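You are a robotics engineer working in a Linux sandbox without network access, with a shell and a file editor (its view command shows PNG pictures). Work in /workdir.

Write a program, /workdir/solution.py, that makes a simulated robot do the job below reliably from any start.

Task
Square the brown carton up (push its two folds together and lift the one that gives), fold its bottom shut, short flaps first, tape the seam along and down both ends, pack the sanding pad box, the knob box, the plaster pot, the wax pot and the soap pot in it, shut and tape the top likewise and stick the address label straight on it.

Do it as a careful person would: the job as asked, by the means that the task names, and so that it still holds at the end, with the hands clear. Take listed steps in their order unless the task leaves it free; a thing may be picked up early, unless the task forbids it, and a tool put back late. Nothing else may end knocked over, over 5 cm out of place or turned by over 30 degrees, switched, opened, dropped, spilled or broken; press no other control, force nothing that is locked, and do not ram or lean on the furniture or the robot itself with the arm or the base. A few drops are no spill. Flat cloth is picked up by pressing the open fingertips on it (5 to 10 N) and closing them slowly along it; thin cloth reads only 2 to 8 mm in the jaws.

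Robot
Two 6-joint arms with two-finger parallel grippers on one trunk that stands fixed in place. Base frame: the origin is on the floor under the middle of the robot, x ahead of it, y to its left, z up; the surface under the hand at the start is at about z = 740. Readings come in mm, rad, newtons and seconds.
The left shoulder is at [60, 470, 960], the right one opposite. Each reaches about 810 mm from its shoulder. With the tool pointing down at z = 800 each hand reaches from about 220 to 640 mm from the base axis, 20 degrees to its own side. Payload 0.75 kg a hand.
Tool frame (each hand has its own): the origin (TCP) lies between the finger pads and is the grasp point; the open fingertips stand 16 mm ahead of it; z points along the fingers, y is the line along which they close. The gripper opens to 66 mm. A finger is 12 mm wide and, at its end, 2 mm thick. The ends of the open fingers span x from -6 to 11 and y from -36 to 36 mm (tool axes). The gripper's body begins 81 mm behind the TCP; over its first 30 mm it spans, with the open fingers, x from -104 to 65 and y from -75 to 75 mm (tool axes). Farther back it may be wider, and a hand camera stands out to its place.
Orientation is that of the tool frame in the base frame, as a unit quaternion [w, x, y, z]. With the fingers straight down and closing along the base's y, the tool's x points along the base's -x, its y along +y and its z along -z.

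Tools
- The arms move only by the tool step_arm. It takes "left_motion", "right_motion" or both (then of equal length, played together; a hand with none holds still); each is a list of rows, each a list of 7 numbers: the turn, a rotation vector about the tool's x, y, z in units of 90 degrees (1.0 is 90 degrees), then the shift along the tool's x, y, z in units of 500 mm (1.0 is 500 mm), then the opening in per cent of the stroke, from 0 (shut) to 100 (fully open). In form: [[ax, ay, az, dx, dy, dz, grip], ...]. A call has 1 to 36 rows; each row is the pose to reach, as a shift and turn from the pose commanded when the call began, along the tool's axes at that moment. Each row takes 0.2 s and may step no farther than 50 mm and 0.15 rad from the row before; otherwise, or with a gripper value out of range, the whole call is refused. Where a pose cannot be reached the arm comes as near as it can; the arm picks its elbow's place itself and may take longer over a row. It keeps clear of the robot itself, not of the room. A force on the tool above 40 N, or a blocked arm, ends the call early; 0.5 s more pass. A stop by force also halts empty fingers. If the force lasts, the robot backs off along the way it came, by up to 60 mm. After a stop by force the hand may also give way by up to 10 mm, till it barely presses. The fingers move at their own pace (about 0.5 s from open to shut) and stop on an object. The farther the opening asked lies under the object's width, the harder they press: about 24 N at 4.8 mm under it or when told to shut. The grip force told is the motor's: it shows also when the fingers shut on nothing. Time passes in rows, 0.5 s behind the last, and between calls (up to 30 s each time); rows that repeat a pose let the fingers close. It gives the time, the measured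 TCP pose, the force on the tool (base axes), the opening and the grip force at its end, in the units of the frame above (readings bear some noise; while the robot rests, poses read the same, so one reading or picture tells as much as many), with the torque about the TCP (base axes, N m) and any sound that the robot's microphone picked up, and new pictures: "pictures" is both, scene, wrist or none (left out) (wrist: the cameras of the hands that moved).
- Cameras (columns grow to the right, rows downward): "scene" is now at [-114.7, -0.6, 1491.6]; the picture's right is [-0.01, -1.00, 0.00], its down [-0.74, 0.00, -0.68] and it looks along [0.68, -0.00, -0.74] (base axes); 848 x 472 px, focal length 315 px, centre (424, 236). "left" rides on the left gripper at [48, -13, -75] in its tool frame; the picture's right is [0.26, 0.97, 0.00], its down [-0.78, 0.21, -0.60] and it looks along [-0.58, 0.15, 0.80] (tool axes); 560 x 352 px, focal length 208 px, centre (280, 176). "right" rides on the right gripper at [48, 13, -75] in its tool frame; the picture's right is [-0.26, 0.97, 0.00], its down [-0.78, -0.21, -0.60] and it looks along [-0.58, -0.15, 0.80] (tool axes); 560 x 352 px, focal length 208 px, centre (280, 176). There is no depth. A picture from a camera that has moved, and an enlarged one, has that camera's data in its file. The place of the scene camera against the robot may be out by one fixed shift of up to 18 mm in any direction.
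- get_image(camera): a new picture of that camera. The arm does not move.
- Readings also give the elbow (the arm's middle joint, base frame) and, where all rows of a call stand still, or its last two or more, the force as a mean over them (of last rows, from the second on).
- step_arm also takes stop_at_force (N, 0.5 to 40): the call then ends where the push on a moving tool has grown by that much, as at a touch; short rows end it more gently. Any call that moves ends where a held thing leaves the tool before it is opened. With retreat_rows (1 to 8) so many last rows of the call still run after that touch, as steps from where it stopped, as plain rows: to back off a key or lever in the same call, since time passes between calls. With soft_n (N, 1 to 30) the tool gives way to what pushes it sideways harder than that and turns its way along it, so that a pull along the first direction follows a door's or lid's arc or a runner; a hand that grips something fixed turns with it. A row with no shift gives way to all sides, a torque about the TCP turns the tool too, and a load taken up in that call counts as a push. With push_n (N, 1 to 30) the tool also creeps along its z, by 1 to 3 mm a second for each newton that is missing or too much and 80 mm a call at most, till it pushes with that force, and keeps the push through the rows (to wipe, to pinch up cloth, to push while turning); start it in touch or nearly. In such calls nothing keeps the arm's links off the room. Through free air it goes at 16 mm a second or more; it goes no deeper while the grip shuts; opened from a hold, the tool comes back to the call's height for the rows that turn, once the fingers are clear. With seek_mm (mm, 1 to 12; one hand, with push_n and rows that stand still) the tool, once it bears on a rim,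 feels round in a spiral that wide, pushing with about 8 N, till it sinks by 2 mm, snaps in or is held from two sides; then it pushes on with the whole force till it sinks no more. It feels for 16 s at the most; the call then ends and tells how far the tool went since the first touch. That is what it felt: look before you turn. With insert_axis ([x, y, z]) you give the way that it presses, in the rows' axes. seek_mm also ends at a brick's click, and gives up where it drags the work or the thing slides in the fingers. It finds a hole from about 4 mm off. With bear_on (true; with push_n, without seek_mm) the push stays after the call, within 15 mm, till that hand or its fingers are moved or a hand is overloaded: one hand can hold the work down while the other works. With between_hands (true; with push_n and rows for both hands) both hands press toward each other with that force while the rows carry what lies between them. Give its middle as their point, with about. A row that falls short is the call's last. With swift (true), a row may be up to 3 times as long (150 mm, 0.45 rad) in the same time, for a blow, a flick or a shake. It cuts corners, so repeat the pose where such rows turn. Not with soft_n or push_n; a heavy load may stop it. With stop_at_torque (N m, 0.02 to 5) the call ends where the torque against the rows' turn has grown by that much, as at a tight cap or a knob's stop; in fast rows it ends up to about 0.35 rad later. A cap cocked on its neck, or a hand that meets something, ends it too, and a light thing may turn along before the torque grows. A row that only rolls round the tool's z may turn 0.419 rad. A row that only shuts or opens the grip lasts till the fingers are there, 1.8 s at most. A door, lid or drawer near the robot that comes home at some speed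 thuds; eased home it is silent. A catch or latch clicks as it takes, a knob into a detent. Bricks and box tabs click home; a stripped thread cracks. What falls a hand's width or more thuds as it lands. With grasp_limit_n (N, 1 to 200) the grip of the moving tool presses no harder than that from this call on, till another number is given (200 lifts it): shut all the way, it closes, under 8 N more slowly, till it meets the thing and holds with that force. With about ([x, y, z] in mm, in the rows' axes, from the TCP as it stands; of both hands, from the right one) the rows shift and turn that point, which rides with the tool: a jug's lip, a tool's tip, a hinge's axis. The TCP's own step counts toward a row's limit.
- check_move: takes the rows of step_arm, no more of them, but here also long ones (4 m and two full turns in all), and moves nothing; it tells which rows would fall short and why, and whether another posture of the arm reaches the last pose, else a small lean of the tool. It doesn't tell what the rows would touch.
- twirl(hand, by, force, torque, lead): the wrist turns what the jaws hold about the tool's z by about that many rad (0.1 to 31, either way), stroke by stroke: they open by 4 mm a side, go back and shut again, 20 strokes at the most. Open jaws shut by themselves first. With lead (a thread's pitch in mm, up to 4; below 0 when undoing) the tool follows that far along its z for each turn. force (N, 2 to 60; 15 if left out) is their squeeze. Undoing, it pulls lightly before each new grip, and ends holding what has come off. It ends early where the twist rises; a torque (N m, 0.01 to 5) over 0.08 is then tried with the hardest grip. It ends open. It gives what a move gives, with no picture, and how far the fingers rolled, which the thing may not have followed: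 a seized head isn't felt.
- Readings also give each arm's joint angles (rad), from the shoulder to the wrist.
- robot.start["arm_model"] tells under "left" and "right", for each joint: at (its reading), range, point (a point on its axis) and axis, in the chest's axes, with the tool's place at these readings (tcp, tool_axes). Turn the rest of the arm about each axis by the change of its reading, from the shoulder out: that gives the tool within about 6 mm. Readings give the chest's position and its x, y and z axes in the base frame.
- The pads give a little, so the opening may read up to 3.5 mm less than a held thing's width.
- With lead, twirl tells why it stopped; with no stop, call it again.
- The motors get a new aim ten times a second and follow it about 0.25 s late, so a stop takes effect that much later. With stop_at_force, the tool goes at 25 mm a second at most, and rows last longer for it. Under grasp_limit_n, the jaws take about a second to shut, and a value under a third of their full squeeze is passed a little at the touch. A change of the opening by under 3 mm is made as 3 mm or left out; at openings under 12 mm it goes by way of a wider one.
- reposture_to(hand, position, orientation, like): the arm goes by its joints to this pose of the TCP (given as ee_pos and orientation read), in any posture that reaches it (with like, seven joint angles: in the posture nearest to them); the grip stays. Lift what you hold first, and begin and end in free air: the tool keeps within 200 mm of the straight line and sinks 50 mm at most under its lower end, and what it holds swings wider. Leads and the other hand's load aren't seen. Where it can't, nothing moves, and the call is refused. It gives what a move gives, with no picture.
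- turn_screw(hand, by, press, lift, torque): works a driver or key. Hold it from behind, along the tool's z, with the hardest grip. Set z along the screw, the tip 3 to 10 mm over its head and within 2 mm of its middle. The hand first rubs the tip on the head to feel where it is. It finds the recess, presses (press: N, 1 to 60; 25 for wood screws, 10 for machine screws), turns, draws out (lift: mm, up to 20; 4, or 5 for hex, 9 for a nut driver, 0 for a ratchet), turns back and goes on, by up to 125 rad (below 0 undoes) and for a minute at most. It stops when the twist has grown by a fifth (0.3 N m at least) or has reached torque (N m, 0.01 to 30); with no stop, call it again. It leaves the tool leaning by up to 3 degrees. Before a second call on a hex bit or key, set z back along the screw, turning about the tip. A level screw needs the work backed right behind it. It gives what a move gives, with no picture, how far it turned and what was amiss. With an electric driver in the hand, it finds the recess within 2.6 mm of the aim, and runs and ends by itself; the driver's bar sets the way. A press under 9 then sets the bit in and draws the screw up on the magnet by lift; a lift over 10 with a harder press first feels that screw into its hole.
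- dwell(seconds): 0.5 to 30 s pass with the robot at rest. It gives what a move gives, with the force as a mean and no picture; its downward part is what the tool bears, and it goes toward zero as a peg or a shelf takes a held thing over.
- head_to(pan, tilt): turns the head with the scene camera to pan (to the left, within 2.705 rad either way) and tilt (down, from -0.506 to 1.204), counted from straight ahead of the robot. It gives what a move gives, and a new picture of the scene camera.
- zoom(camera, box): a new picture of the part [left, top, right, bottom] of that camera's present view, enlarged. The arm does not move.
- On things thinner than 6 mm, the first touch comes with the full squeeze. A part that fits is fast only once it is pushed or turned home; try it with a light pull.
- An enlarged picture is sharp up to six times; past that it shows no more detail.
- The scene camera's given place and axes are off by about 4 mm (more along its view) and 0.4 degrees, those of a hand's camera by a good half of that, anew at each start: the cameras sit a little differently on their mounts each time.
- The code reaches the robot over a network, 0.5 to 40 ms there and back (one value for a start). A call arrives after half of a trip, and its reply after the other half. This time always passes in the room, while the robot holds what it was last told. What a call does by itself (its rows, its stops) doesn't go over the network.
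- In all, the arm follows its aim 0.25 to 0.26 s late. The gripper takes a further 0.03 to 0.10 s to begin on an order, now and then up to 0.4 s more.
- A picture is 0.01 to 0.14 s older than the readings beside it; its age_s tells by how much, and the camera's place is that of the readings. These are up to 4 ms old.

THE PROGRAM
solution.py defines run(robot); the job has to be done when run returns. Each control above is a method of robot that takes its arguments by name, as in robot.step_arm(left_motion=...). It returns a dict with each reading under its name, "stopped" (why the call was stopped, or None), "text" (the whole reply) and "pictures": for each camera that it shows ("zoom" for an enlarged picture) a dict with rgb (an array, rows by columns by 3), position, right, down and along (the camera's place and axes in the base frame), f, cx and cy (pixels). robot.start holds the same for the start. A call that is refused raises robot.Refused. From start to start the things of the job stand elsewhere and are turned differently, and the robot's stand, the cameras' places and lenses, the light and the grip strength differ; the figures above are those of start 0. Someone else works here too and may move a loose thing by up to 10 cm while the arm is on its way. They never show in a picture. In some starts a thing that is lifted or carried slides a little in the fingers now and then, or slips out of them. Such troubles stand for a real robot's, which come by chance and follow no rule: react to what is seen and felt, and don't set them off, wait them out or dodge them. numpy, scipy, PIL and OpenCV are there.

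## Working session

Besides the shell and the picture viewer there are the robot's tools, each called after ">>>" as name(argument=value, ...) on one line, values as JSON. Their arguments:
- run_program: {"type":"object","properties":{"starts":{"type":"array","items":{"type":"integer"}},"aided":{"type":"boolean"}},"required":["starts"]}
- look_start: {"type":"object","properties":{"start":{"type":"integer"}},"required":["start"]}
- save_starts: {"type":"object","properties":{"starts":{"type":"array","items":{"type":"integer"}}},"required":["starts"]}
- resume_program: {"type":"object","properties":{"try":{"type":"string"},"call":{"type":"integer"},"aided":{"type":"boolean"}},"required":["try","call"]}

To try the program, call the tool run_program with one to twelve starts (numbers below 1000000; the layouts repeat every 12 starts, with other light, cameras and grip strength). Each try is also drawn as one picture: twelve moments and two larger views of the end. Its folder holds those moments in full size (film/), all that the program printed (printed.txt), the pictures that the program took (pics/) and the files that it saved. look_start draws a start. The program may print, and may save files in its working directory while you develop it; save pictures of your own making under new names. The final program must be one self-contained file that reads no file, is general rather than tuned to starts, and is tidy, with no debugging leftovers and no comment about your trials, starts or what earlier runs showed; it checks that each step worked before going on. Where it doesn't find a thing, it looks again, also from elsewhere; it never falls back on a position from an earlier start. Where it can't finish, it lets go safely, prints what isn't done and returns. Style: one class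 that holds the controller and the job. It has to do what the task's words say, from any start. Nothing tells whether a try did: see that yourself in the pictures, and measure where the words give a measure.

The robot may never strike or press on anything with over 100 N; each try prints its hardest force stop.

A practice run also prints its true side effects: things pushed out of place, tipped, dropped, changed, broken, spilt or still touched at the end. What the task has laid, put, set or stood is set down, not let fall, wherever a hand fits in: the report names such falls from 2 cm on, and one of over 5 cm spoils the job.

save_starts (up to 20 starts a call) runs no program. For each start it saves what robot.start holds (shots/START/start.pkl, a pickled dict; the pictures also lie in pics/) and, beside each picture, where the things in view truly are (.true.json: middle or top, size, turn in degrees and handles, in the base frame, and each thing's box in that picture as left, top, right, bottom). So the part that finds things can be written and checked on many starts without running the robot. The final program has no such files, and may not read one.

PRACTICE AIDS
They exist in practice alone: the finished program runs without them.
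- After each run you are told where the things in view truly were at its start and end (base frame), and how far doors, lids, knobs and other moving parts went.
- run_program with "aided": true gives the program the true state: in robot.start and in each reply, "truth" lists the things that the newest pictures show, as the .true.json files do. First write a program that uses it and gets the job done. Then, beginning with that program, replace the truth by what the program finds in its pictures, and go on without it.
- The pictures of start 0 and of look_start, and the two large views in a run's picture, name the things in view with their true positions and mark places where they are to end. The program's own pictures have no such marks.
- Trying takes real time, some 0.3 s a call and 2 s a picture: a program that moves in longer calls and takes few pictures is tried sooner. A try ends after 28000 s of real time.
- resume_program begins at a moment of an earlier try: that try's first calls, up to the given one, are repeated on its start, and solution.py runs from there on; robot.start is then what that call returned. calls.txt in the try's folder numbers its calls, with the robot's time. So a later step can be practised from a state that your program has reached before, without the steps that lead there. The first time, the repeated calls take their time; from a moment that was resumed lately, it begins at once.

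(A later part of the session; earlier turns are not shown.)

>>> run_program(starts=[29,39,31,36,40,42,35,46,47,49], aided=true)

```text
start 29: the program ran to its end; ended at 796 s after 382 calls; force stops 0; side effects: none; picture: runs/074_start29/film.png
truly, at the start (base frame, mm): brown carton middle [469.0, 129.0, 742.0], turned -104.0 degrees; sanding pad box middle [463.0, 427.0, 766.0], turned 1.0 degrees; brown carton inside top [426.0, 140.0, 828.0], turned -104.0 degrees; knob box middle [420.0, 338.0, 769.0], turned 1.0 degrees; plaster pot middle [419.0, 516.0, 780.0], turned 1.0 degrees; wax pot middle [506.0, 340.0, 769.0], turned 1.0 degrees; soap pot middle [506.0, 518.0, 783.0], turned 1.0 degrees; address label middle [358.0, -443.0, 815.0], turned -93.0 degrees; brown carton back bottom flap middle [337.0, -13.0, 752.0], turned to 0.0 degrees (shut 90.0, open 0.0); brown carton back wall middle [429.0, -36.0, 752.0], turned to 178.0 degrees (shut 90.0, open 0.0); brown carton back top flap middle [520.0, -58.0, 752.0], turned to 0.0 degrees (shut 90.0, open 0.0); brown carton front bottom flap middle [378.0, 152.0, 742.0], turned to 0.0 degrees (shut 90.0, open 0.0); brown carton left bottom flap middle [391.0, 185.0, 749.0], turned to 0.0 degrees (shut 90.0, open 0.0); brown carton left wall middle [478.0, 163.0, 749.0], turned to 2.0 degrees (shut 90.0, open 0.0); goods board middle [463.0, 427.0, 744.0], turned 1.0 degrees; brown carton front top flap middle [561.0, 107.0, 742.0], turned to 0.0 degrees (shut 90.0, open 0.0)
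truly, at the end (base frame, mm): brown carton middle [362.0, -123.0, 876.0], turned -25.0 degrees; sanding pad box middle [463.0, 427.0, 766.0], turned 1.0 degrees; brown carton inside top [399.0, -44.0, 921.0], turned -25.0 degrees; knob box middle [420.0, 338.0, 769.0], turned 1.0 degrees; plaster pot middle [419.0, 516.0, 780.0], turned 1.0 degrees; wax pot middle [506.0, 340.0, 769.0], turned 1.0 degrees; soap pot middle [506.0, 518.0, 783.0], turned 1.0 degrees; address label middle [358.0, -443.0, 815.0], turned -93.0 degrees; label feeder middle [384.0, -445.0, 777.0], turned -93.0 degrees; goods board middle [463.0, 427.0, 744.0], turned 1.0 degrees
truly, parts that move: brown carton back bottom flap turns from 90 (shut) to 0 (open) degrees: 0 at the start, -7.1 to 90.3 on the way, 51.6 at the end; brown carton back wall turns from 90 (shut) to 0 (open) degrees: 178 at the start, 45 to 178 on the way, 92.3 at the end; brown carton back top flap turns from 90 (shut) to 0 (open) degrees: 0 at the start, -0.6 to 1.5 on the way, -0.6 at the end; brown carton front bottom flap turns from 90 (shut) to 0 (open) degrees: 0 at the start, -8.6 to 90.3 on the way, 51.6 at the end; brown carton left bottom flap turns from 90 (shut) to 0 (open) degrees: 0 at the start, -1.1 to 106.9 on the way, 88.9 at the end; brown carton left wall turns from 90 (shut) to 0 (open) degrees: 2 at the start, 2 to 135 on the way, 87.7 at the end; brown carton front top flap turns from 90 (shut) to 0 (open) degrees: 0 at the start, -5.7 to 3.4 on the way, 0.3 at the end; brown carton left top flap turns from 90 (shut) to 0 (open) degrees: 0 at the start, -0.1 to 0 on the way, -0.1 at the end

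start 39: the program ran to its end; ended at 783 s after 374 calls; force stops 0; side effects: none; picture: runs/074_start39/film.png
truly, at the start (base frame, mm): brown carton middle [434.0, 100.0, 742.0], turned -78.0 degrees; sanding pad box middle [501.0, 393.0, 766.0], turned -116.0 degrees; brown carton inside top [390.0, 91.0, 828.0], turned -78.0 degrees; knob box middle [441.0, 471.0, 769.0], turned -116.0 degrees; plaster pot middle [600.0, 391.0, 780.0], turned -116.0 degrees; wax pot middle [403.0, 393.0, 769.0], turned -116.0 degrees; soap pot middle [562.0, 313.0, 783.0], turned -116.0 degrees; address label middle [471.0, -442.0, 815.0], turned -92.0 degrees; brown carton front bottom flap middle [342.0, 80.0, 742.0], turned to 0.0 degrees (shut 90.0, open 0.0); brown carton left bottom flap middle [338.0, 115.0, 749.0], turned to 0.0 degrees (shut 90.0, open 0.0); brown carton back bottom flap middle [378.0, -86.0, 752.0], turned to 0.0 degrees (shut 90.0, open 0.0); goods board middle [501.0, 393.0, 744.0], turned -116.0 degrees; brown carton left wall middle [426.0, 134.0, 749.0], turned to 2.0 degrees (shut 90.0, open 0.0); brown carton back wall middle [470.0, -66.0, 752.0], turned to 178.0 degrees (shut 90.0, open 0.0); brown carton left top flap middle [514.0, 153.0, 749.0], turned to 0.0 degrees (shut 90.0, open 0.0); brown carton front top flap middle [525.0, 120.0, 742.0], turned to 0.0 degrees (shut 90.0, open 0.0)
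truly, at the end (base frame, mm): brown carton middle [357.0, -122.0, 876.0], turned -27.0 degrees; sanding pad box middle [501.0, 393.0, 766.0], turned -116.0 degrees; brown carton inside top [395.0, -44.0, 921.0], turned -27.0 degrees; knob box middle [441.0, 471.0, 769.0], turned -116.0 degrees; plaster pot middle [600.0, 391.0, 780.0], turned -116.0 degrees; wax pot middle [403.0, 393.0, 769.0], turned -116.0 degrees; soap pot middle [562.0, 313.0, 783.0], turned -116.0 degrees; address label middle [471.0, -442.0, 815.0], turned -92.0 degrees; label feeder middle [497.0, -443.0, 777.0], turned -92.0 degrees; goods board middle [501.0, 393.0, 744.0], turned -116.0 degrees
truly, parts that move: brown carton front bottom flap turns from 90 (shut) to 0 (open) degrees: 0 at the start, -9.8 to 90.3 on the way, 51.6 at the end; brown carton left bottom flap turns from 90 (shut) to 0 (open) degrees: 0 at the start, -2.7 to 107.1 on the way, 88.9 at the end; brown carton back bottom flap turns from 90 (shut) to 0 (open) degrees: 0 at the start, -8.4 to 90.3 on the way, 51.6 at the end; brown carton left wall turns from 90 (shut) to 0 (open) degrees: 2 at the start, 2 to 135 on the way, 87.7 at the end; brown carton back wall turns from 90 (shut) to 0 (open) degrees: 178 at the start, 45 to 178 on the way, 92.3 at the end; brown carton left top flap turns from 90 (shut) to 0 (open) degrees: 0 at the start, 0 to 0 on the way, -0 at the end; brown carton front top flap turns from 90 (shut) to 0 (open) degrees: 0 at the start, -16.2 to 0.9 on the way, -1.2 at the end; brown carton back top flap turns from 90 (shut) to 0 (open) degrees: 0 at the start, 0 to 1.5 on the way, 0.3 at the end

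start 31: the program ran to its end; ended at 925 s after 471 calls; force stops 0; side effects: none; picture: runs/074_start31/film.png
truly, at the start (base frame, mm): sanding pad box middle [400.0, 382.0, 766.0], turned -179.0 degrees; brown carton inside top [429.0, 80.0, 828.0], turned -107.0 degrees; knob box middle [443.0, 471.0, 769.0], turned -179.0 degrees; plaster pot middle [443.0, 293.0, 780.0], turned -179.0 degrees; wax pot middle [357.0, 470.0, 769.0], turned -179.0 degrees; soap pot middle [356.0, 292.0, 783.0], turned -179.0 degrees; address label middle [447.0, -448.0, 815.0], turned -84.0 degrees; brown carton back bottom flap middle [332.0, -68.0, 752.0], turned to 0.0 degrees (shut 90.0, open 0.0); brown carton back wall middle [421.0, -96.0, 752.0], turned to 178.0 degrees (shut 90.0, open 0.0); brown carton front bottom flap middle [381.0, 94.0, 742.0], turned to 0.0 degrees (shut 90.0, open 0.0); brown carton back top flap middle [511.0, -123.0, 752.0], turned to 0.0 degrees (shut 90.0, open 0.0); brown carton left bottom flap middle [395.0, 127.0, 749.0], turned to 0.0 degrees (shut 90.0, open 0.0); brown carton left wall middle [481.0, 100.0, 749.0], turned to 2.0 degrees (shut 90.0, open 0.0); goods board middle [400.0, 382.0, 744.0], turned -179.0 degrees; brown carton front top flap middle [561.0, 39.0, 742.0], turned to 0.0 degrees (shut 90.0, open 0.0); red tape gun middle [422.0, -298.0, 769.0], turned 0.0 degrees
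truly, at the end (base frame, mm): brown carton middle [365.0, -124.0, 876.0], turned -25.0 degrees; sanding pad box middle [400.0, 382.0, 766.0], turned -179.0 degrees; brown carton inside top [401.0, -45.0, 921.0], turned -25.0 degrees; knob box middle [443.0, 471.0, 769.0], turned -179.0 degrees; plaster pot middle [443.0, 293.0, 780.0], turned -179.0 degrees; wax pot middle [357.0, 470.0, 769.0], turned -179.0 degrees; soap pot middle [356.0, 292.0, 783.0], turned -179.0 degrees; address label middle [447.0, -448.0, 815.0], turned -84.0 degrees; label feeder middle [473.0, -445.0, 777.0], turned -84.0 degrees; goods board middle [400.0, 382.0, 744.0], turned -179.0 degrees; red tape gun middle [421.0, -299.0, 769.0], turned 0.0 degrees
truly, parts that move: brown carton back bottom flap turns from 90 (shut) to 0 (open) degrees: 0 at the start, -7.8 to 90.3 on the way, 89.8 at the end; brown carton back wall turns from 90 (shut) to 0 (open) degrees: 178 at the start, 45 to 178 on the way, 89.8 at the end; brown carton front bottom flap turns from 90 (shut) to 0 (open) degrees: 0 at the start, -8.6 to 90.3 on the way, 89.9 at the end; brown carton back top flap turns from 90 (shut) to 0 (open) degrees: 0 at the start, -4 to 1.9 on the way, 0.9 at the end; brown carton left bottom flap turns from 90 (shut) to 0 (open) degrees: 0 at the start, -2.5 to 106.9 on the way, 89.7 at the end; brown carton left wall turns from 90 (shut) to 0 (open) degrees: 2 at the start, 2 to 135 on the way, 90.2 at the end; brown carton front top flap turns from 90 (shut) to 0 (open) degrees: 0 at the start, -4.8 to 4.3 on the way, 0.8 at the end; brown carton left top flap turns from 90 (shut) to 0 (open) degrees: 0 at the start, -0.1 to 0 on the way, -0.1 at the end

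start 36: the program ran to its end; ended at 1344 s after 731 calls; force stops 0; side effects: none; picture: runs/074_start36/film.png
truly, at the start (base frame, mm): brown carton middle [427.0, 73.0, 742.0], turned -74.0 degrees; sanding pad box middle [494.0, 369.0, 766.0], turned 124.0 degrees; brown carton inside top [384.0, 61.0, 828.0], turned -74.0 degrees; knob box middle [591.0, 381.0, 769.0], turned 124.0 degrees; plaster pot middle [442.0, 284.0, 780.0], turned 124.0 degrees; wax pot middle [543.0, 453.0, 769.0], turned 124.0 degrees; soap pot middle [394.0, 357.0, 783.0], turned 124.0 degrees; address label middle [449.0, -447.0, 815.0], turned -85.0 degrees; brown carton front bottom flap middle [337.0, 47.0, 742.0], turned to 0.0 degrees (shut 90.0, open 0.0); brown carton left bottom flap middle [331.0, 82.0, 749.0], turned to 0.0 degrees (shut 90.0, open 0.0); brown carton back bottom flap middle [383.0, -116.0, 752.0], turned to 0.0 degrees (shut 90.0, open 0.0); goods board middle [494.0, 369.0, 744.0], turned 124.0 degrees; brown carton left wall middle [418.0, 106.0, 749.0], turned to 2.0 degrees (shut 90.0, open 0.0); brown carton back wall middle [473.0, -91.0, 752.0], turned to 178.0 degrees (shut 90.0, open 0.0); brown carton front top flap middle [518.0, 98.0, 742.0], turned to 0.0 degrees (shut 90.0, open 0.0); brown carton left top flap middle [504.0, 131.0, 749.0], turned to 0.0 degrees (shut 90.0, open 0.0)
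truly, at the end (base frame, mm): brown carton middle [367.0, -128.0, 876.0], turned -28.0 degrees; sanding pad box middle [494.0, 369.0, 766.0], turned 124.0 degrees; brown carton inside top [407.0, -51.0, 921.0], turned -28.0 degrees; knob box middle [591.0, 381.0, 769.0], turned 124.0 degrees; plaster pot middle [442.0, 284.0, 780.0], turned 124.0 degrees; wax pot middle [543.0, 453.0, 769.0], turned 124.0 degrees; soap pot middle [394.0, 357.0, 783.0], turned 124.0 degrees; address label middle [449.0, -447.0, 815.0], turned -85.0 degrees; label feeder middle [475.0, -445.0, 777.0], turned -85.0 degrees; goods board middle [494.0, 369.0, 744.0], turned 124.0 degrees
truly, parts that move: brown carton front bottom flap turns from 90 (shut) to 0 (open) degrees: 0 at the start, -7.7 to 90.3 on the way, 89.8 at the end; brown carton left bottom flap turns from 90 (shut) to 0 (open) degrees: 0 at the start, -0.5 to 107.4 on the way, 89.7 at the end; brown carton back bottom flap turns from 90 (shut) to 0 (open) degrees: 0 at the start, -6.6 to 90.3 on the way, 89.6 at the end; brown carton left wall turns from 90 (shut) to 0 (open) degrees: 2 at the start, 2 to 135 on the way, 91 at the end; brown carton back wall turns from 90 (shut) to 0 (open) degrees: 178 at the start, 45 to 178 on the way, 89 at the end; brown carton front top flap turns from 90 (shut) to 0 (open) degrees: 0 at the start, -5.2 to 3.3 on the way, 0.5 at the end; brown carton left top flap turns from 90 (shut) to 0 (open) degrees: 0 at the start, -0.1 to 0 on the way, -0 at the end; brown carton back top flap turns from 90 (shut) to 0 (open) degrees: 0 at the start, -3.3 to 1.2 on the way, 1.1 at the end

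start 40: the program ran to its end; ended at 388 s after 205 calls; force stops 0; side effects: none; picture: runs/074_start40/film.png
truly, at the start (base frame, mm): brown carton middle [429.0, 63.0, 742.0], turned -96.0 degrees; sanding pad box middle [489.0, 376.0, 766.0], turned -14.0 degrees; brown carton inside top [384.0, 68.0, 828.0], turned -96.0 degrees; knob box middle [425.0, 301.0, 769.0], turned -14.0 degrees; plaster pot middle [469.0, 473.0, 780.0], turned -14.0 degrees; wax pot middle [508.0, 280.0, 769.0], turned -14.0 degrees; soap pot middle [554.0, 452.0, 783.0], turned -14.0 degrees; address label middle [494.0, -502.0, 815.0], turned -94.0 degrees; brown carton back bottom flap middle [316.0, -95.0, 752.0], turned to 0.0 degrees (shut 90.0, open 0.0); brown carton back wall middle [410.0, -105.0, 752.0], turned to 178.0 degrees (shut 90.0, open 0.0); goods board middle [489.0, 376.0, 744.0], turned -14.0 degrees; brown carton front bottom flap middle [335.0, 74.0, 742.0], turned to 0.0 degrees (shut 90.0, open 0.0); brown carton back top flap middle [503.0, -116.0, 752.0], turned to 0.0 degrees (shut 90.0, open 0.0); brown carton left bottom flap middle [343.0, 108.0, 749.0], turned to 0.0 degrees (shut 90.0, open 0.0); brown carton left wall middle [432.0, 98.0, 749.0], turned to 2.0 degrees (shut 90.0, open 0.0); brown carton front top flap middle [522.0, 53.0, 742.0], turned to 0.0 degrees (shut 90.0, open 0.0)
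truly, at the end (base frame, mm): brown carton middle [445.0, -57.0, 876.0], turned -11.0 degrees; sanding pad box middle [489.0, 376.0, 766.0], turned -14.0 degrees; brown carton inside top [462.0, 28.0, 921.0], turned -11.0 degrees; knob box middle [425.0, 301.0, 769.0], turned -14.0 degrees; plaster pot middle [469.0, 473.0, 780.0], turned -14.0 degrees; wax pot middle [508.0, 280.0, 769.0], turned -14.0 degrees; soap pot middle [554.0, 452.0, 783.0], turned -14.0 degrees; address label middle [494.0, -502.0, 815.0], turned -94.0 degrees; label feeder middle [520.0, -504.0, 777.0], turned -94.0 degrees; red tape gun middle [430.0, -326.0, 769.0], turned 0.0 degrees; goods board middle [489.0, 376.0, 744.0], turned -14.0 degrees
truly, parts that move: brown carton back bottom flap turns from 90 (shut) to 0 (open) degrees: 0 at the start, -7.8 to 23.3 on the way, 9.3 at the end; brown carton back wall turns from 90 (shut) to 0 (open) degrees: 178 at the start, 45 to 178 on the way, 90.1 at the end; brown carton front bottom flap turns from 90 (shut) to 0 (open) degrees: 0 at the start, -8.1 to 64.2 on the way, 24.4 at the end; brown carton back top flap turns from 90 (shut) to 0 (open) degrees: 0 at the start, -0.1 to 1.5 on the way, 1.5 at the end; brown carton left bottom flap turns from 90 (shut) to 0 (open) degrees: 0 at the start, -0.1 to 107.1 on the way, 84 at the end; brown carton left wall turns from 90 (shut) to 0 (open) degrees: 2 at the start, 2 to 135 on the way, 89.9 at the end; brown carton front top flap turns from 90 (shut) to 0 (open) degrees: 0 at the start, -8.9 to 4.3 on the way, -0.3 at the end; brown carton left top flap turns from 90 (shut) to 0 (open) degrees: 0 at the start, -0.1 to 0 on the way, -0.1 at the end

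start 42: the program ran to its end; ended at 389 s after 211 calls; force stops 0; side effects: none; picture: runs/074_start42/film.png
truly, at the start (base frame, mm): brown carton middle [435.0, 80.0, 742.0], turned -90.0 degrees; sanding pad box middle [567.0, 392.0, 766.0], turned 114.0 degrees; brown carton inside top [390.0, 80.0, 828.0], turned -90.0 degrees; knob box middle [665.0, 388.0, 769.0], turned 114.0 degrees; plaster pot middle [502.0, 317.0, 780.0], turned 114.0 degrees; wax pot middle [630.0, 466.0, 769.0], turned 114.0 degrees; soap pot middle [467.0, 396.0, 783.0], turned 114.0 degrees; address label middle [439.0, -445.0, 815.0], turned -90.0 degrees; brown carton back bottom flap middle [341.0, -90.0, 752.0], turned to 0.0 degrees (shut 90.0, open 0.0); brown carton back wall middle [435.0, -90.0, 752.0], turned to 178.0 degrees (shut 90.0, open 0.0); brown carton front bottom flap middle [341.0, 80.0, 742.0], turned to 0.0 degrees (shut 90.0, open 0.0); brown carton left bottom flap middle [345.0, 115.0, 749.0], turned to 0.0 degrees (shut 90.0, open 0.0); brown carton left wall middle [435.0, 115.0, 749.0], turned to 2.0 degrees (shut 90.0, open 0.0); brown carton back top flap middle [529.0, -90.0, 752.0], turned to 0.0 degrees (shut 90.0, open 0.0); brown carton front top flap middle [529.0, 80.0, 742.0], turned to 0.0 degrees (shut 90.0, open 0.0); brown carton left top flap middle [525.0, 115.0, 749.0], turned to 0.0 degrees (shut 90.0, open 0.0)
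truly, at the end (base frame, mm): brown carton middle [443.0, -67.0, 876.0], turned -10.0 degrees; sanding pad box middle [567.0, 392.0, 766.0], turned 114.0 degrees; brown carton inside top [457.0, 18.0, 921.0], turned -10.0 degrees; knob box middle [665.0, 388.0, 769.0], turned 114.0 degrees; plaster pot middle [502.0, 317.0, 780.0], turned 114.0 degrees; wax pot middle [630.0, 466.0, 769.0], turned 114.0 degrees; soap pot middle [467.0, 396.0, 783.0], turned 114.0 degrees; address label middle [439.0, -445.0, 815.0], turned -90.0 degrees; label feeder middle [465.0, -445.0, 777.0], turned -90.0 degrees; red tape gun middle [454.0, -300.0, 769.0], turned 0.0 degrees
truly, parts that move: brown carton back bottom flap turns from 90 (shut) to 0 (open) degrees: 0 at the start, -6.6 to 20.8 on the way, 8.3 at the end; brown carton back wall turns from 90 (shut) to 0 (open) degrees: 178 at the start, 45 to 178 on the way, 90.1 at the end; brown carton front bottom flap turns from 90 (shut) to 0 (open) degrees: 0 at the start, -7.7 to 64.2 on the way, 22.5 at the end; brown carton left bottom flap turns from 90 (shut) to 0 (open) degrees: 0 at the start, -2.7 to 107.2 on the way, 83.5 at the end; brown carton left wall turns from 90 (shut) to 0 (open) degrees: 2 at the start, 2 to 135 on the way, 89.9 at the end; brown carton back top flap turns from 90 (shut) to 0 (open) degrees: 0 at the start, -0.2 to 3 on the way, 0.8 at the end; brown carton front top flap turns from 90 (shut) to 0 (open) degrees: 0 at the start, -8.1 to 1.7 on the way, -0.4 at the end; brown carton left top flap turns from 90 (shut) to 0 (open) degrees: 0 at the start, -0.1 to 0 on the way, -0.1 at the end

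start 35: the program ran to its end; ended at 784 s after 378 calls; force stops 0; side effects: none; picture: runs/074_start35/film.png
truly, at the start (base frame, mm): brown carton middle [453.0, 77.0, 742.0], turned -96.0 degrees; sanding pad box middle [461.0, 391.0, 766.0], turned 32.0 degrees; brown carton inside top [409.0, 82.0, 828.0], turned -96.0 degrees; knob box middle [470.0, 293.0, 769.0], turned 32.0 degrees; plaster pot middle [378.0, 446.0, 780.0], turned 32.0 degrees; wax pot middle [543.0, 338.0, 769.0], turned 32.0 degrees; soap pot middle [452.0, 491.0, 783.0], turned 32.0 degrees; address label middle [414.0, -449.0, 815.0], turned -93.0 degrees; label feeder middle [440.0, -450.0, 777.0], turned -93.0 degrees; goods board middle [461.0, 391.0, 744.0], turned 32.0 degrees; red tape gun middle [417.0, -298.0, 769.0], turned 1.0 degrees; brown carton left bottom flap middle [368.0, 122.0, 749.0], turned to 0.0 degrees (shut 90.0, open 0.0); brown carton left wall middle [457.0, 112.0, 749.0], turned to 2.0 degrees (shut 90.0, open 0.0); blue work shorts middle [744.0, -477.0, 773.0], its own corners (two of the hem, then the upper outer ends) [[734.0, -522.0, 741.0], [863.0, -513.0, 741.0], [862.0, -409.0, 746.0], [714.0, -383.0, 742.0]], the middle of its top edge [820.0, -456.0, 741.0], 18% lying open; brown carton left top flap middle [546.0, 102.0, 749.0], turned to 0.0 degrees (shut 90.0, open 0.0); brown carton front bottom flap middle [360.0, 87.0, 742.0], turned to 0.0 degrees (shut 90.0, open 0.0)
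truly, at the end (base frame, mm): brown carton middle [371.0, -123.0, 876.0], turned -24.0 degrees; sanding pad box middle [461.0, 391.0, 766.0], turned 32.0 degrees; brown carton inside top [407.0, -44.0, 921.0], turned -24.0 degrees; knob box middle [470.0, 293.0, 769.0], turned 32.0 degrees; plaster pot middle [378.0, 446.0, 780.0], turned 32.0 degrees; wax pot middle [543.0, 338.0, 769.0], turned 32.0 degrees; soap pot middle [452.0, 491.0, 783.0], turned 32.0 degrees; address label middle [414.0, -449.0, 815.0], turned -93.0 degrees; label feeder middle [440.0, -450.0, 777.0], turned -93.0 degrees; goods board middle [461.0, 391.0, 744.0], turned 32.0 degrees; red tape gun middle [417.0, -298.0, 769.0], turned 1.0 degrees
truly, parts that move: brown carton left bottom flap turns from 90 (shut) to 0 (open) degrees: 0 at the start, -2 to 107 on the way, 88.9 at the end; brown carton left wall turns from 90 (shut) to 0 (open) degrees: 2 at the start, 2 to 135 on the way, 87.7 at the end; brown carton left top flap turns from 90 (shut) to 0 (open) degrees: 0 at the start, -0.1 to 0 on the way, -0.1 at the end; brown carton front bottom flap turns from 90 (shut) to 0 (open) degrees: 0 at the start, -8.1 to 90.3 on the way, 50.2 at the end; brown carton right top flap turns from 90 (shut) to 0 (open) degrees: -0 at the start, -0 to -0 on the way, 0 at the end; brown carton back top flap turns from 90 (shut) to 0 (open) degrees: 0 at the start, -0.3 to 1.4 on the way, -0.3 at the end; brown carton front top flap turns from 90 (shut) to 0 (open) degrees: 0 at the start, -14.4 to 2.9 on the way, 0 at the end; brown carton back wall turns from 90 (shut) to 0 (open) degrees: 178 at the start, 45 to 178 on the way, 92.3 at the end

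start 46: the program ran to its end; ended at 1312 s after 726 calls; force stops 0; side effects: none; picture: runs/074_start46/film.png
truly, at the start (base frame, mm): brown carton middle [435.0, 114.0, 742.0], turned -97.0 degrees; sanding pad box middle [390.0, 419.0, 766.0], turned -172.0 degrees; brown carton inside top [391.0, 120.0, 828.0], turned -97.0 degrees; knob box middle [422.0, 512.0, 769.0], turned -172.0 degrees; plaster pot middle [444.0, 335.0, 780.0], turned -172.0 degrees; wax pot middle [337.0, 500.0, 769.0], turned -172.0 degrees; soap pot middle [358.0, 323.0, 783.0], turned -172.0 degrees; address label middle [370.0, -449.0, 815.0], turned -99.0 degrees; brown carton back bottom flap middle [320.0, -42.0, 752.0], turned to 0.0 degrees (shut 90.0, open 0.0); brown carton back wall middle [413.0, -54.0, 752.0], turned to 178.0 degrees (shut 90.0, open 0.0); brown carton front bottom flap middle [342.0, 127.0, 742.0], turned to 0.0 degrees (shut 90.0, open 0.0); brown carton left bottom flap middle [350.0, 161.0, 749.0], turned to 0.0 degrees (shut 90.0, open 0.0); brown carton back top flap middle [506.0, -66.0, 752.0], turned to 0.0 degrees (shut 90.0, open 0.0); brown carton left wall middle [440.0, 149.0, 749.0], turned to 2.0 degrees (shut 90.0, open 0.0); brown carton front top flap middle [528.0, 102.0, 742.0], turned to 0.0 degrees (shut 90.0, open 0.0); brown carton left top flap middle [529.0, 138.0, 749.0], turned to 0.0 degrees (shut 90.0, open 0.0)
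truly, at the end (base frame, mm): brown carton middle [458.0, 34.0, 792.0], turned -31.0 degrees; soap pot middle [385.0, -68.0, 777.0], turned 44.0 degrees; address label middle [402.0, -78.0, 845.0], turned -119.0 degrees; label feeder middle [395.0, -453.0, 777.0], turned -99.0 degrees; goods board middle [390.0, 419.0, 744.0], turned -172.0 degrees; red tape gun middle [415.0, -282.0, 769.0], turned -5.0 degrees
truly, parts that move: brown carton back bottom flap turns from 90 (shut) to 0 (open) degrees: 0 at the start, -8.5 to 90.3 on the way, 90 at the end; brown carton back wall turns from 90 (shut) to 0 (open) degrees: 178 at the start, 45 to 178 on the way, 89.2 at the end; brown carton front bottom flap turns from 90 (shut) to 0 (open) degrees: 0 at the start, -8.5 to 90.3 on the way, 90 at the end; brown carton left bottom flap turns from 90 (shut) to 0 (open) degrees: 0 at the start, -1.1 to 106.9 on the way, 89.7 at the end; brown carton back top flap turns from 90 (shut) to 0 (open) degrees: 0 at the start, -10.8 to 90.3 on the way, 89.9 at the end; brown carton left wall turns from 90 (shut) to 0 (open) degrees: 2 at the start, 2 to 135 on the way, 90.8 at the end; brown carton front top flap turns from 90 (shut) to 0 (open) degrees: 0 at the start, -6.5 to 90.3 on the way, 90 at the end; brown carton left top flap turns from 90 (shut) to 0 (open) degrees: 0 at the start, -1.2 to 107 on the way, 89.7 at the end

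start 47: the program ran to its end; ended at 790 s after 377 calls; force stops 0; side effects: none; picture: runs/074_start47/film.png
truly, at the start (base frame, mm): brown carton middle [453.0, 77.0, 742.0], turned -96.0 degrees; sanding pad box middle [461.0, 391.0, 766.0], turned 32.0 degrees; brown carton inside top [409.0, 82.0, 828.0], turned -96.0 degrees; knob box middle [470.0, 293.0, 769.0], turned 32.0 degrees; plaster pot middle [378.0, 446.0, 780.0], turned 32.0 degrees; wax pot middle [543.0, 338.0, 769.0], turned 32.0 degrees; soap pot middle [452.0, 491.0, 783.0], turned 32.0 degrees; address label middle [414.0, -448.0, 815.0], turned -93.0 degrees; brown carton back bottom flap middle [341.0, -82.0, 752.0], turned to 0.0 degrees (shut 90.0, open 0.0); brown carton front bottom flap middle [360.0, 87.0, 742.0], turned to 0.0 degrees (shut 90.0, open 0.0); brown carton left bottom flap middle [368.0, 122.0, 749.0], turned to 0.0 degrees (shut 90.0, open 0.0); brown carton back wall middle [435.0, -92.0, 752.0], turned to 178.0 degrees (shut 90.0, open 0.0); brown carton left wall middle [457.0, 112.0, 749.0], turned to 2.0 degrees (shut 90.0, open 0.0); brown carton back top flap middle [528.0, -102.0, 752.0], turned to 0.0 degrees (shut 90.0, open 0.0); brown carton front top flap middle [546.0, 67.0, 742.0], turned to 0.0 degrees (shut 90.0, open 0.0); brown carton left top flap middle [546.0, 102.0, 749.0], turned to 0.0 degrees (shut 90.0, open 0.0)
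truly, at the end (base frame, mm): brown carton middle [368.0, -122.0, 876.0], turned -24.0 degrees; sanding pad box middle [461.0, 391.0, 766.0], turned 32.0 degrees; knob box middle [470.0, 293.0, 769.0], turned 32.0 degrees; plaster pot middle [378.0, 446.0, 780.0], turned 32.0 degrees; wax pot middle [543.0, 338.0, 769.0], turned 32.0 degrees; soap pot middle [452.0, 491.0, 783.0], turned 32.0 degrees; address label middle [414.0, -448.0, 815.0], turned -93.0 degrees; label feeder middle [440.0, -450.0, 777.0], turned -93.0 degrees; goods board middle [461.0, 391.0, 744.0], turned 32.0 degrees; red tape gun middle [417.0, -298.0, 769.0], turned 1.0 degrees
truly, parts that move: brown carton back bottom flap turns from 90 (shut) to 0 (open) degrees: 0 at the start, -6.5 to 90.3 on the way, 51.6 at the end; brown carton front bottom flap turns from 90 (shut) to 0 (open) degrees: 0 at the start, -7.3 to 90.3 on the way, 51.6 at the end; brown carton left bottom flap turns from 90 (shut) to 0 (open) degrees: 0 at the start, -0.8 to 106.5 on the way, 88.9 at the end; brown carton back wall turns from 90 (shut) to 0 (open) degrees: 178 at the start, 45 to 178 on the way, 92.3 at the end; brown carton left wall turns from 90 (shut) to 0 (open) degrees: 2 at the start, 2 to 135 on the way, 87.7 at the end; brown carton back top flap turns from 90 (shut) to 0 (open) degrees: 0 at the start, 0 to 1.5 on the way, 0.6 at the end; brown carton front top flap turns from 90 (shut) to 0 (open) degrees: 0 at the start, -16.2 to 3.3 on the way, -1.7 at the end; brown carton left top flap turns from 90 (shut) to 0 (open) degrees: 0 at the start, -0.1 to 0 on the way, -0.1 at the end

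start 49: the program ran to its end; ended at 781 s after 381 calls; force stops 1, the hardest at 40 N; side effects: none; picture: runs/074_start49/film.png
truly, at the start (base frame, mm): brown carton middle [484.0, 84.0, 742.0], turned -88.0 degrees; sanding pad box middle [564.0, 388.0, 766.0], turned 111.0 degrees; brown carton inside top [440.0, 82.0, 828.0], turned -88.0 degrees; knob box middle [662.0, 378.0, 769.0], turned 111.0 degrees; plaster pot middle [495.0, 316.0, 780.0], turned 111.0 degrees; wax pot middle [632.0, 458.0, 769.0], turned 111.0 degrees; soap pot middle [464.0, 398.0, 783.0], turned 111.0 degrees; address label middle [457.0, -440.0, 815.0], turned -95.0 degrees; goods board middle [564.0, 388.0, 744.0], turned 111.0 degrees; brown carton back bottom flap middle [397.0, -89.0, 752.0], turned to 0.0 degrees (shut 90.0, open 0.0); brown carton front bottom flap middle [391.0, 80.0, 742.0], turned to 0.0 degrees (shut 90.0, open 0.0); brown carton left bottom flap middle [393.0, 116.0, 749.0], turned to 0.0 degrees (shut 90.0, open 0.0); brown carton back wall middle [491.0, -86.0, 752.0], turned to 178.0 degrees (shut 90.0, open 0.0); brown carton left wall middle [483.0, 119.0, 749.0], turned to 2.0 degrees (shut 90.0, open 0.0); brown carton left top flap middle [573.0, 123.0, 749.0], turned to 0.0 degrees (shut 90.0, open 0.0); red tape gun middle [436.0, -273.0, 769.0], turned -5.0 degrees
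truly, at the end (base frame, mm): brown carton middle [364.0, -123.0, 876.0], turned -26.0 degrees; sanding pad box middle [564.0, 388.0, 766.0], turned 111.0 degrees; brown carton inside top [402.0, -45.0, 921.0], turned -26.0 degrees; knob box middle [662.0, 378.0, 769.0], turned 111.0 degrees; plaster pot middle [495.0, 316.0, 780.0], turned 111.0 degrees; wax pot middle [632.0, 458.0, 769.0], turned 111.0 degrees; soap pot middle [464.0, 398.0, 783.0], turned 111.0 degrees; address label middle [457.0, -440.0, 815.0], turned -95.0 degrees; label feeder middle [483.0, -442.0, 777.0], turned -95.0 degrees; red tape gun middle [436.0, -273.0, 769.0], turned -5.0 degrees
truly, parts that move: brown carton back bottom flap turns from 90 (shut) to 0 (open) degrees: 0 at the start, -7.9 to 90.3 on the way, 45.8 at the end; brown carton front bottom flap turns from 90 (shut) to 0 (open) degrees: 0 at the start, -8.4 to 64.3 on the way, 32.2 at the end; brown carton left bottom flap turns from 90 (shut) to 0 (open) degrees: 0 at the start, -0.6 to 107.3 on the way, 86.4 at the end; brown carton back wall turns from 90 (shut) to 0 (open) degrees: 178 at the start, 45 to 178 on the way, 90.7 at the end; brown carton left wall turns from 90 (shut) to 0 (open) degrees: 2 at the start, 2 to 135 on the way, 89.3 at the end; brown carton left top flap turns from 90 (shut) to 0 (open) degrees: 0 at the start, -1 to 0 on the way, -0.9 at the end; brown carton back top flap turns from 90 (shut) to 0 (open) degrees: 0 at the start, -0.2 to 3.8 on the way, -0.2 at the end; brown carton front top flap turns from 90 (shut) to 0 (open) degrees: 0 at the start, -18.3 to 0.8 on the way, -5.5 at the end
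```

```bash
cd /workdir; for s in 29 39 31 36 40 42 35 46 47 49; do echo "S$s"; grep -E "Trying|FAILED|STOPPED|tape [LR]" runs/074_start$s/log.txt | cut -c1-130 | uniq -c | head -14; done
```

```text
S29
      1    [58] STOPPED stopped in row 8 (left hand): the force on the tool changed by as much as was asked; the commanded pose now lies o
      1    [59] STOPPED stopped in row 7 (right hand): the force on the tool changed by as much as was asked; the commanded pose now lies 
      1 Trying to shut and tape the bottom: the long flaps are not shut.
      4 Trying to shut and tape the bottom: the carton does not come to its work place.
      1 == FAILED shut and tape the bottom
S39
      1    [58] STOPPED stopped in row 7 (left hand): the force on the tool changed by as much as was asked; the commanded pose now lies o
      1    [59] STOPPED stopped in row 7 (right hand): the force on the tool changed by as much as was asked; the commanded pose now lies 
      1 Trying to shut and tape the bottom: the long flaps are not shut.
      4 Trying to shut and tape the bottom: the carton does not come to its work place.
      1 == FAILED shut and tape the bottom
S31
      1    [61] STOPPED stopped in row 7 (left hand): the force on the tool changed by as much as was asked; the commanded pose now lies o
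      1    [62] STOPPED stopped in row 6 (right hand): the force on the tool changed by as much as was asked; the commanded pose now lies 
      1       tape L #########........
      1 Trying to shut and tape the bottom: tape is missing on the left end.
      4 Trying to shut and tape the bottom: the carton does not come to its work place.
      1 == FAILED shut and tape the bottom
S36
      1    [61] STOPPED stopped in row 7 (left hand): the force on the tool changed by as much as was asked; the commanded pose now lies o
      1    [62] STOPPED stopped in row 6 (right hand): the force on the tool changed by as much as was asked; the commanded pose now lies 
      1       tape L #########........
      1 Trying to shut and tape the bottom: tape is missing on the left end.
      2 Trying to shut and tape the bottom: the carton does not come to its work place.
      1       tape L #############....
      1       tape R ################.
      5 Trying to turn the carton over: the carton does not come to its work place.
      1 == FAILED turn the carton over
S40
      1    [58] STOPPED stopped in row 8 (left hand): the force on the tool changed by as much as was asked; the commanded pose now lies o
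      1    [59] STOPPED stopped in row 7 (right hand): the force on the tool changed by as much as was asked; the commanded pose now lies 
      1    [165] STOPPED stopped in row 9 (left hand): the arm was blocked; the commanded pose is now the measured one
      1 Trying to shut and tape the bottom: stopped in row 9 (left hand): the arm was blocked; the commanded pose is now the measured one.
      4 Trying to shut and tape the bottom: the work lies out of reach.
      1 == FAILED shut and tape the bottom
S42
      1    [59] STOPPED stopped in row 8 (left hand): the force on the tool changed by as much as was asked; the commanded pose now lies o
      1    [60] STOPPED stopped in row 7 (right hand): the force on the tool changed by as much as was asked; the commanded pose now lies 
      1    [171] STOPPED stopped in row 9 (left hand): the arm was blocked; the commanded pose is now the measured one
      1 Trying to shut and tape the bottom: stopped in row 9 (left hand): the arm was blocked; the commanded pose is now the measured one.
      4 Trying to shut and tape the bottom: the work lies out of reach.
      1 == FAILED shut and tape the bottom
S35
      1    [61] STOPPED stopped in row 7 (left hand): the force on the tool changed by as much as was asked; the commanded pose now lies o
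      1    [62] STOPPED stopped in row 7 (right hand): the force on the tool changed by as much as was asked; the commanded pose now lies 
      1 Trying to shut and tape the bottom: the long flaps are not shut.
      4 Trying to shut and tape the bottom: the carton does not come to its work place.
      1 == FAILED shut and tape the bottom
S46
      1    [70] STOPPED stopped in row 7 (left hand): the force on the tool changed by as much as was asked; the commanded pose now lies o
      1    [71] STOPPED stopped in row 7 (right hand): the force on the tool changed by as much as was asked; the commanded pose now lies 
      1       tape L #############....
      1       tape R #################
      1    [516] STOPPED stopped in row 18 (right hand): the held thing left the tool; the commanded pose is now the measured one
      1       tape L #################
      1       tape R #################
S47
      1    [61] STOPPED stopped in row 8 (left hand): the force on the tool changed by as much as was asked; the commanded pose now lies o
      1    [62] STOPPED stopped in row 7 (right hand): the force on the tool changed by as much as was asked; the commanded pose now lies 
      1 Trying to shut and tape the bottom: the long flaps are not shut.
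      4 Trying to shut and tape the bottom: the carton does not come to its work place.
      1 == FAILED shut and tape the bottom
S49
      1    [60] STOPPED stopped in row 7 (left hand): the force on the tool changed by as much as was asked; the commanded pose now lies o
      1    [61] STOPPED stopped in row 7 (right hand): the force on the tool changed by as much as was asked; the commanded pose now lies 
      1    [168] STOPPED stopped in row 7 (left hand): the force on the tool passed its limit at 40 N (the readings are from after the sto
      1 Trying to shut and tape the bottom: stopped in row 7 (left hand): the force on the tool passed its limit at 40 N (the readings are
      4 Trying to shut and tape the bottom: the carton does not come to its work place.
      1 == FAILED shut and tape the bottom
```

```bash
cd /workdir && awk '/== step 4 /{p=1} /== step 6 /{p=0} p' runs/074_start40/log.txt | head -50 | cut -c1-260
```

```text
== step 4 fold the short bottom flaps
[106] see carton (406,-38)-38.4 0.56  | true (408,-40)-39.0
[108] unmoved spread_long_flaps 0.47 0.47
[115] fold_short_flaps:23 | l(-132,-69,249) e(0,0,4)1d F(-0,-1,3) w66 | r(132,-71,241) e(-0,-1,-4)1d F(13,4,0) w66 || (353,-110,876)-38/90 bb-1.4 fb-1.3 lw90
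[119] fold_short_flaps:25 | l(-71,-64,194) e(3,1,-2)0d F(2,-7,15) w66 | r(71,-69,191) e(-3,0,-5)3d F(1,3,14) w65 || (356,-112,876)-38/90 bb-1.4 fb5 lb107 lw90 rb109
[121] fold_short_flaps:26 | r(62,-40,200) e(-7,2,-1)3d F(-3,-1,14) w50 || (359,-109,876)-38/90 bb-1.4 fb58 lb107 lw90 rb100
[123] fold_short_flaps:27 | l(-135,-61,217) e(2,-0,0)0d F(1,-5,-3) w66 || (356,-103,876)-39/90 bb-1.4 fb64 lb87 lw92 rb104
[125] fold_short_flaps:28 | l(-67,-50,238) e(2,0,4)1d F(2,-4,0) w0 || (356,-103,876)-39/90 bb-1.4 fb64 lb87 lw92 rb104
[128] fold_short_flaps:30 | l(-68,-43,222) e(1,0,-0)0d F(0,-2,2) w0 || (356,-103,876)-39/90 bb-1.4 fb64 lb87 lw92 rb104
   [130] MOVED brown carton (356,-103,876) -39.0 -> (368,-97,876) -40.0 90
[130] fold_short_flaps:31 | r(70,-70,190) e(-4,-0,-5)4d F(4,4,11) w65 || (368,-97,876)-40/90 bb-1.4 fb43 ft-3.6 lb86 lw92 rb109
[132] fold_short_flaps:32 | r(136,-62,220) e(0,1,2)0d F(-12,-3,-1) w66 || (379,-99,876)-41/90 bb-1.4 fb36 lb83 lw92 rb98
   [134] MOVED brown carton (379,-99,876) -41.0 -> (392,-80,876) -46.0 90
[134] fold_short_flaps:33 | l(-68,-33,194) e(-2,-2,3)1d F(-3,0,15) w0 || (392,-80,876)-46/90 bb-1.2 fb35 lb83 lw92 rb89
[136] fold_short_flaps:34 | r(141,-55,316) e(1,1,0)0d F(0,0,-3) w66 || (392,-80,876)-46/90 bb-1.2 fb35 lb83 lw92 rb89
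[139] fold_short_flaps:36 | l(-69,-60,245) e(0,2,-3)0d F(-2,5,-2) w0 || (391,-77,876)-47/90 bb-1.2 fb34 lb83 lw92 rb88
[141] fold_short_flaps:37 | l(-115,-50,324) e(0,-1,-3)0d F(2,-2,-2) w0 | r(162,-128,337) e(2,-1,2)1d F(11,3,3) w66 || (391,-77,876)-47/90 bb-1.2 fb34 lb83 lw92 rb88
[144] see carton (452,-11)-46.6 0.46  | true (452,-15)-47.0
[145] resemblance 0.43
[146] resemblance 0.35
== saved c4 at call 146 t 270.5 wall 562
== step 5 shut and tape the bottom
[147] see carton (452,-11)-46.6 0.44  | true (452,-15)-47.0
   [153] MOVED brown carton (399,-77,877) -45.0 -> (373,-120,876) -32.0 90
[157] see carton (416,-45)-30.4 0.50  | true (416,-47)-31.0
[163] unmoved shut_long_flaps 0.44 0.44
   [164] MOVED brown carton (371,-122,876) -31.0 -> (425,-75,876) -24.0 89
   [165] STOPPED stopped in row 9 (left hand): the arm was blocked; the commanded pose is now the measured one
Trying to shut and tape the bottom: stopped in row 9 (left hand): the arm was blocked; the commanded pose is now the measured one.
[165] withdraw:0 | l(-43,130,244) e(0,0,0)0d F(1,3,0) w0 | r(-15,-33,185) e(0,0,0)0d F(-0,-4,3) w0 || (425,-78,876)-27/90 bb20 fb24 ft-3.2 lb84 lw90 rb84
   [167] MOVED brown carton (425,-78,876) -27.0 -> (439,-74,876) -21.0 90
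   [168] MOVED brown carton (439,-74,876) -21.0 -> (445,-57,876) -11.0 90
[171] withdraw:1 | l(-480,409,252) e(-2,-5,-6)2d F(3,0,1) w33 | r(78,-543,256) e(-2,4,-2)1d F(4,-2,2) w33 || (445,-57,876)-11/90 
[173] see carton (459,29)-11.5 0.58  | true (462,28)-11.0
Trying to shut and tape the bottom: the work lies out of reach.
[173] withdraw:0 | l(-349,462,252) e(-2,-5,-6)2d F(3,0,1) w33 | r(-129,-620,256) e(-2,4,-2)1d F(4,-2,2) w33 || (445,-57,876)-11/90 
[179] withdraw:1 | l(-348,462,249) e(0,-5,-9)2d F(-0,1,2) w33 | r(-131,-622,254) e(-4,2,-4)2d F(1,-1,2) w33 || (445,-57,876)-11/90 
[181] see carton (459,29)-11.5 0.57  | true (462,28)-11.0
Trying to shut and tape the bottom: the work lies out of reach.
[181] withdraw:0 | l(-348,462,249) e(0,-5,-9)2d F(-0,1,2) w33 | r(-131,-622,254) e(-4,2,-4)2d F(1,-1,2) w33 || (445,-57,876)-11/90 
[187] withdraw:1 | l(-349,462,254) e(-1,-5,-4)2d F(3,0,2) w33 | r(-132,-621,256) e(-4,3,-2)1d F(0,-2,2) w33 || (445,-57,876)-11/90 
[189] see carton (459,29)-11.5 0.58  | true (462,28)-11.0
Trying to shut and tape the bottom: the work lies out of reach.
[189] withdraw:0 | l(-349,462,254) e(-1,-5,-4)2d F(3,0,2) w33 | r(-132,-621,256) e(-4,3,-2)1d F(0,-2,2) w33 || (445,-57,876)-11/90 
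[195] withdraw:1 | l(-349,461,252) e(-1,-6,-6)2d F(0,2,2) w33 | r(-128,-622,255) e(-0,1,-3)2d F(0,0,2) w33 || (445,-57,876)-11/90 
[197] see carton (459,29)-11.5 0.57  | true (462,28)-11.0
Trying to shut and tape the bottom: the work lies out of reach.
[197] withdraw:0 | l(-349,461,252) e(-1,-6,-6)2d F(0,2,2) w33 | r(-128,-622,255) e(-0,1,-3)2d F(0,0,2) w33 || (445,-57,876)-11/90 
[203] withdraw:1 | l(-352,462,254) e(-3,-5,-4)2d F(3,2,2) w33 | r(-130,-621,256) e(-2,3,-2)2d F(2,-2,2) w33 || (445,-57,876)-11/90 
== FAILED shut and tape the bottom
```

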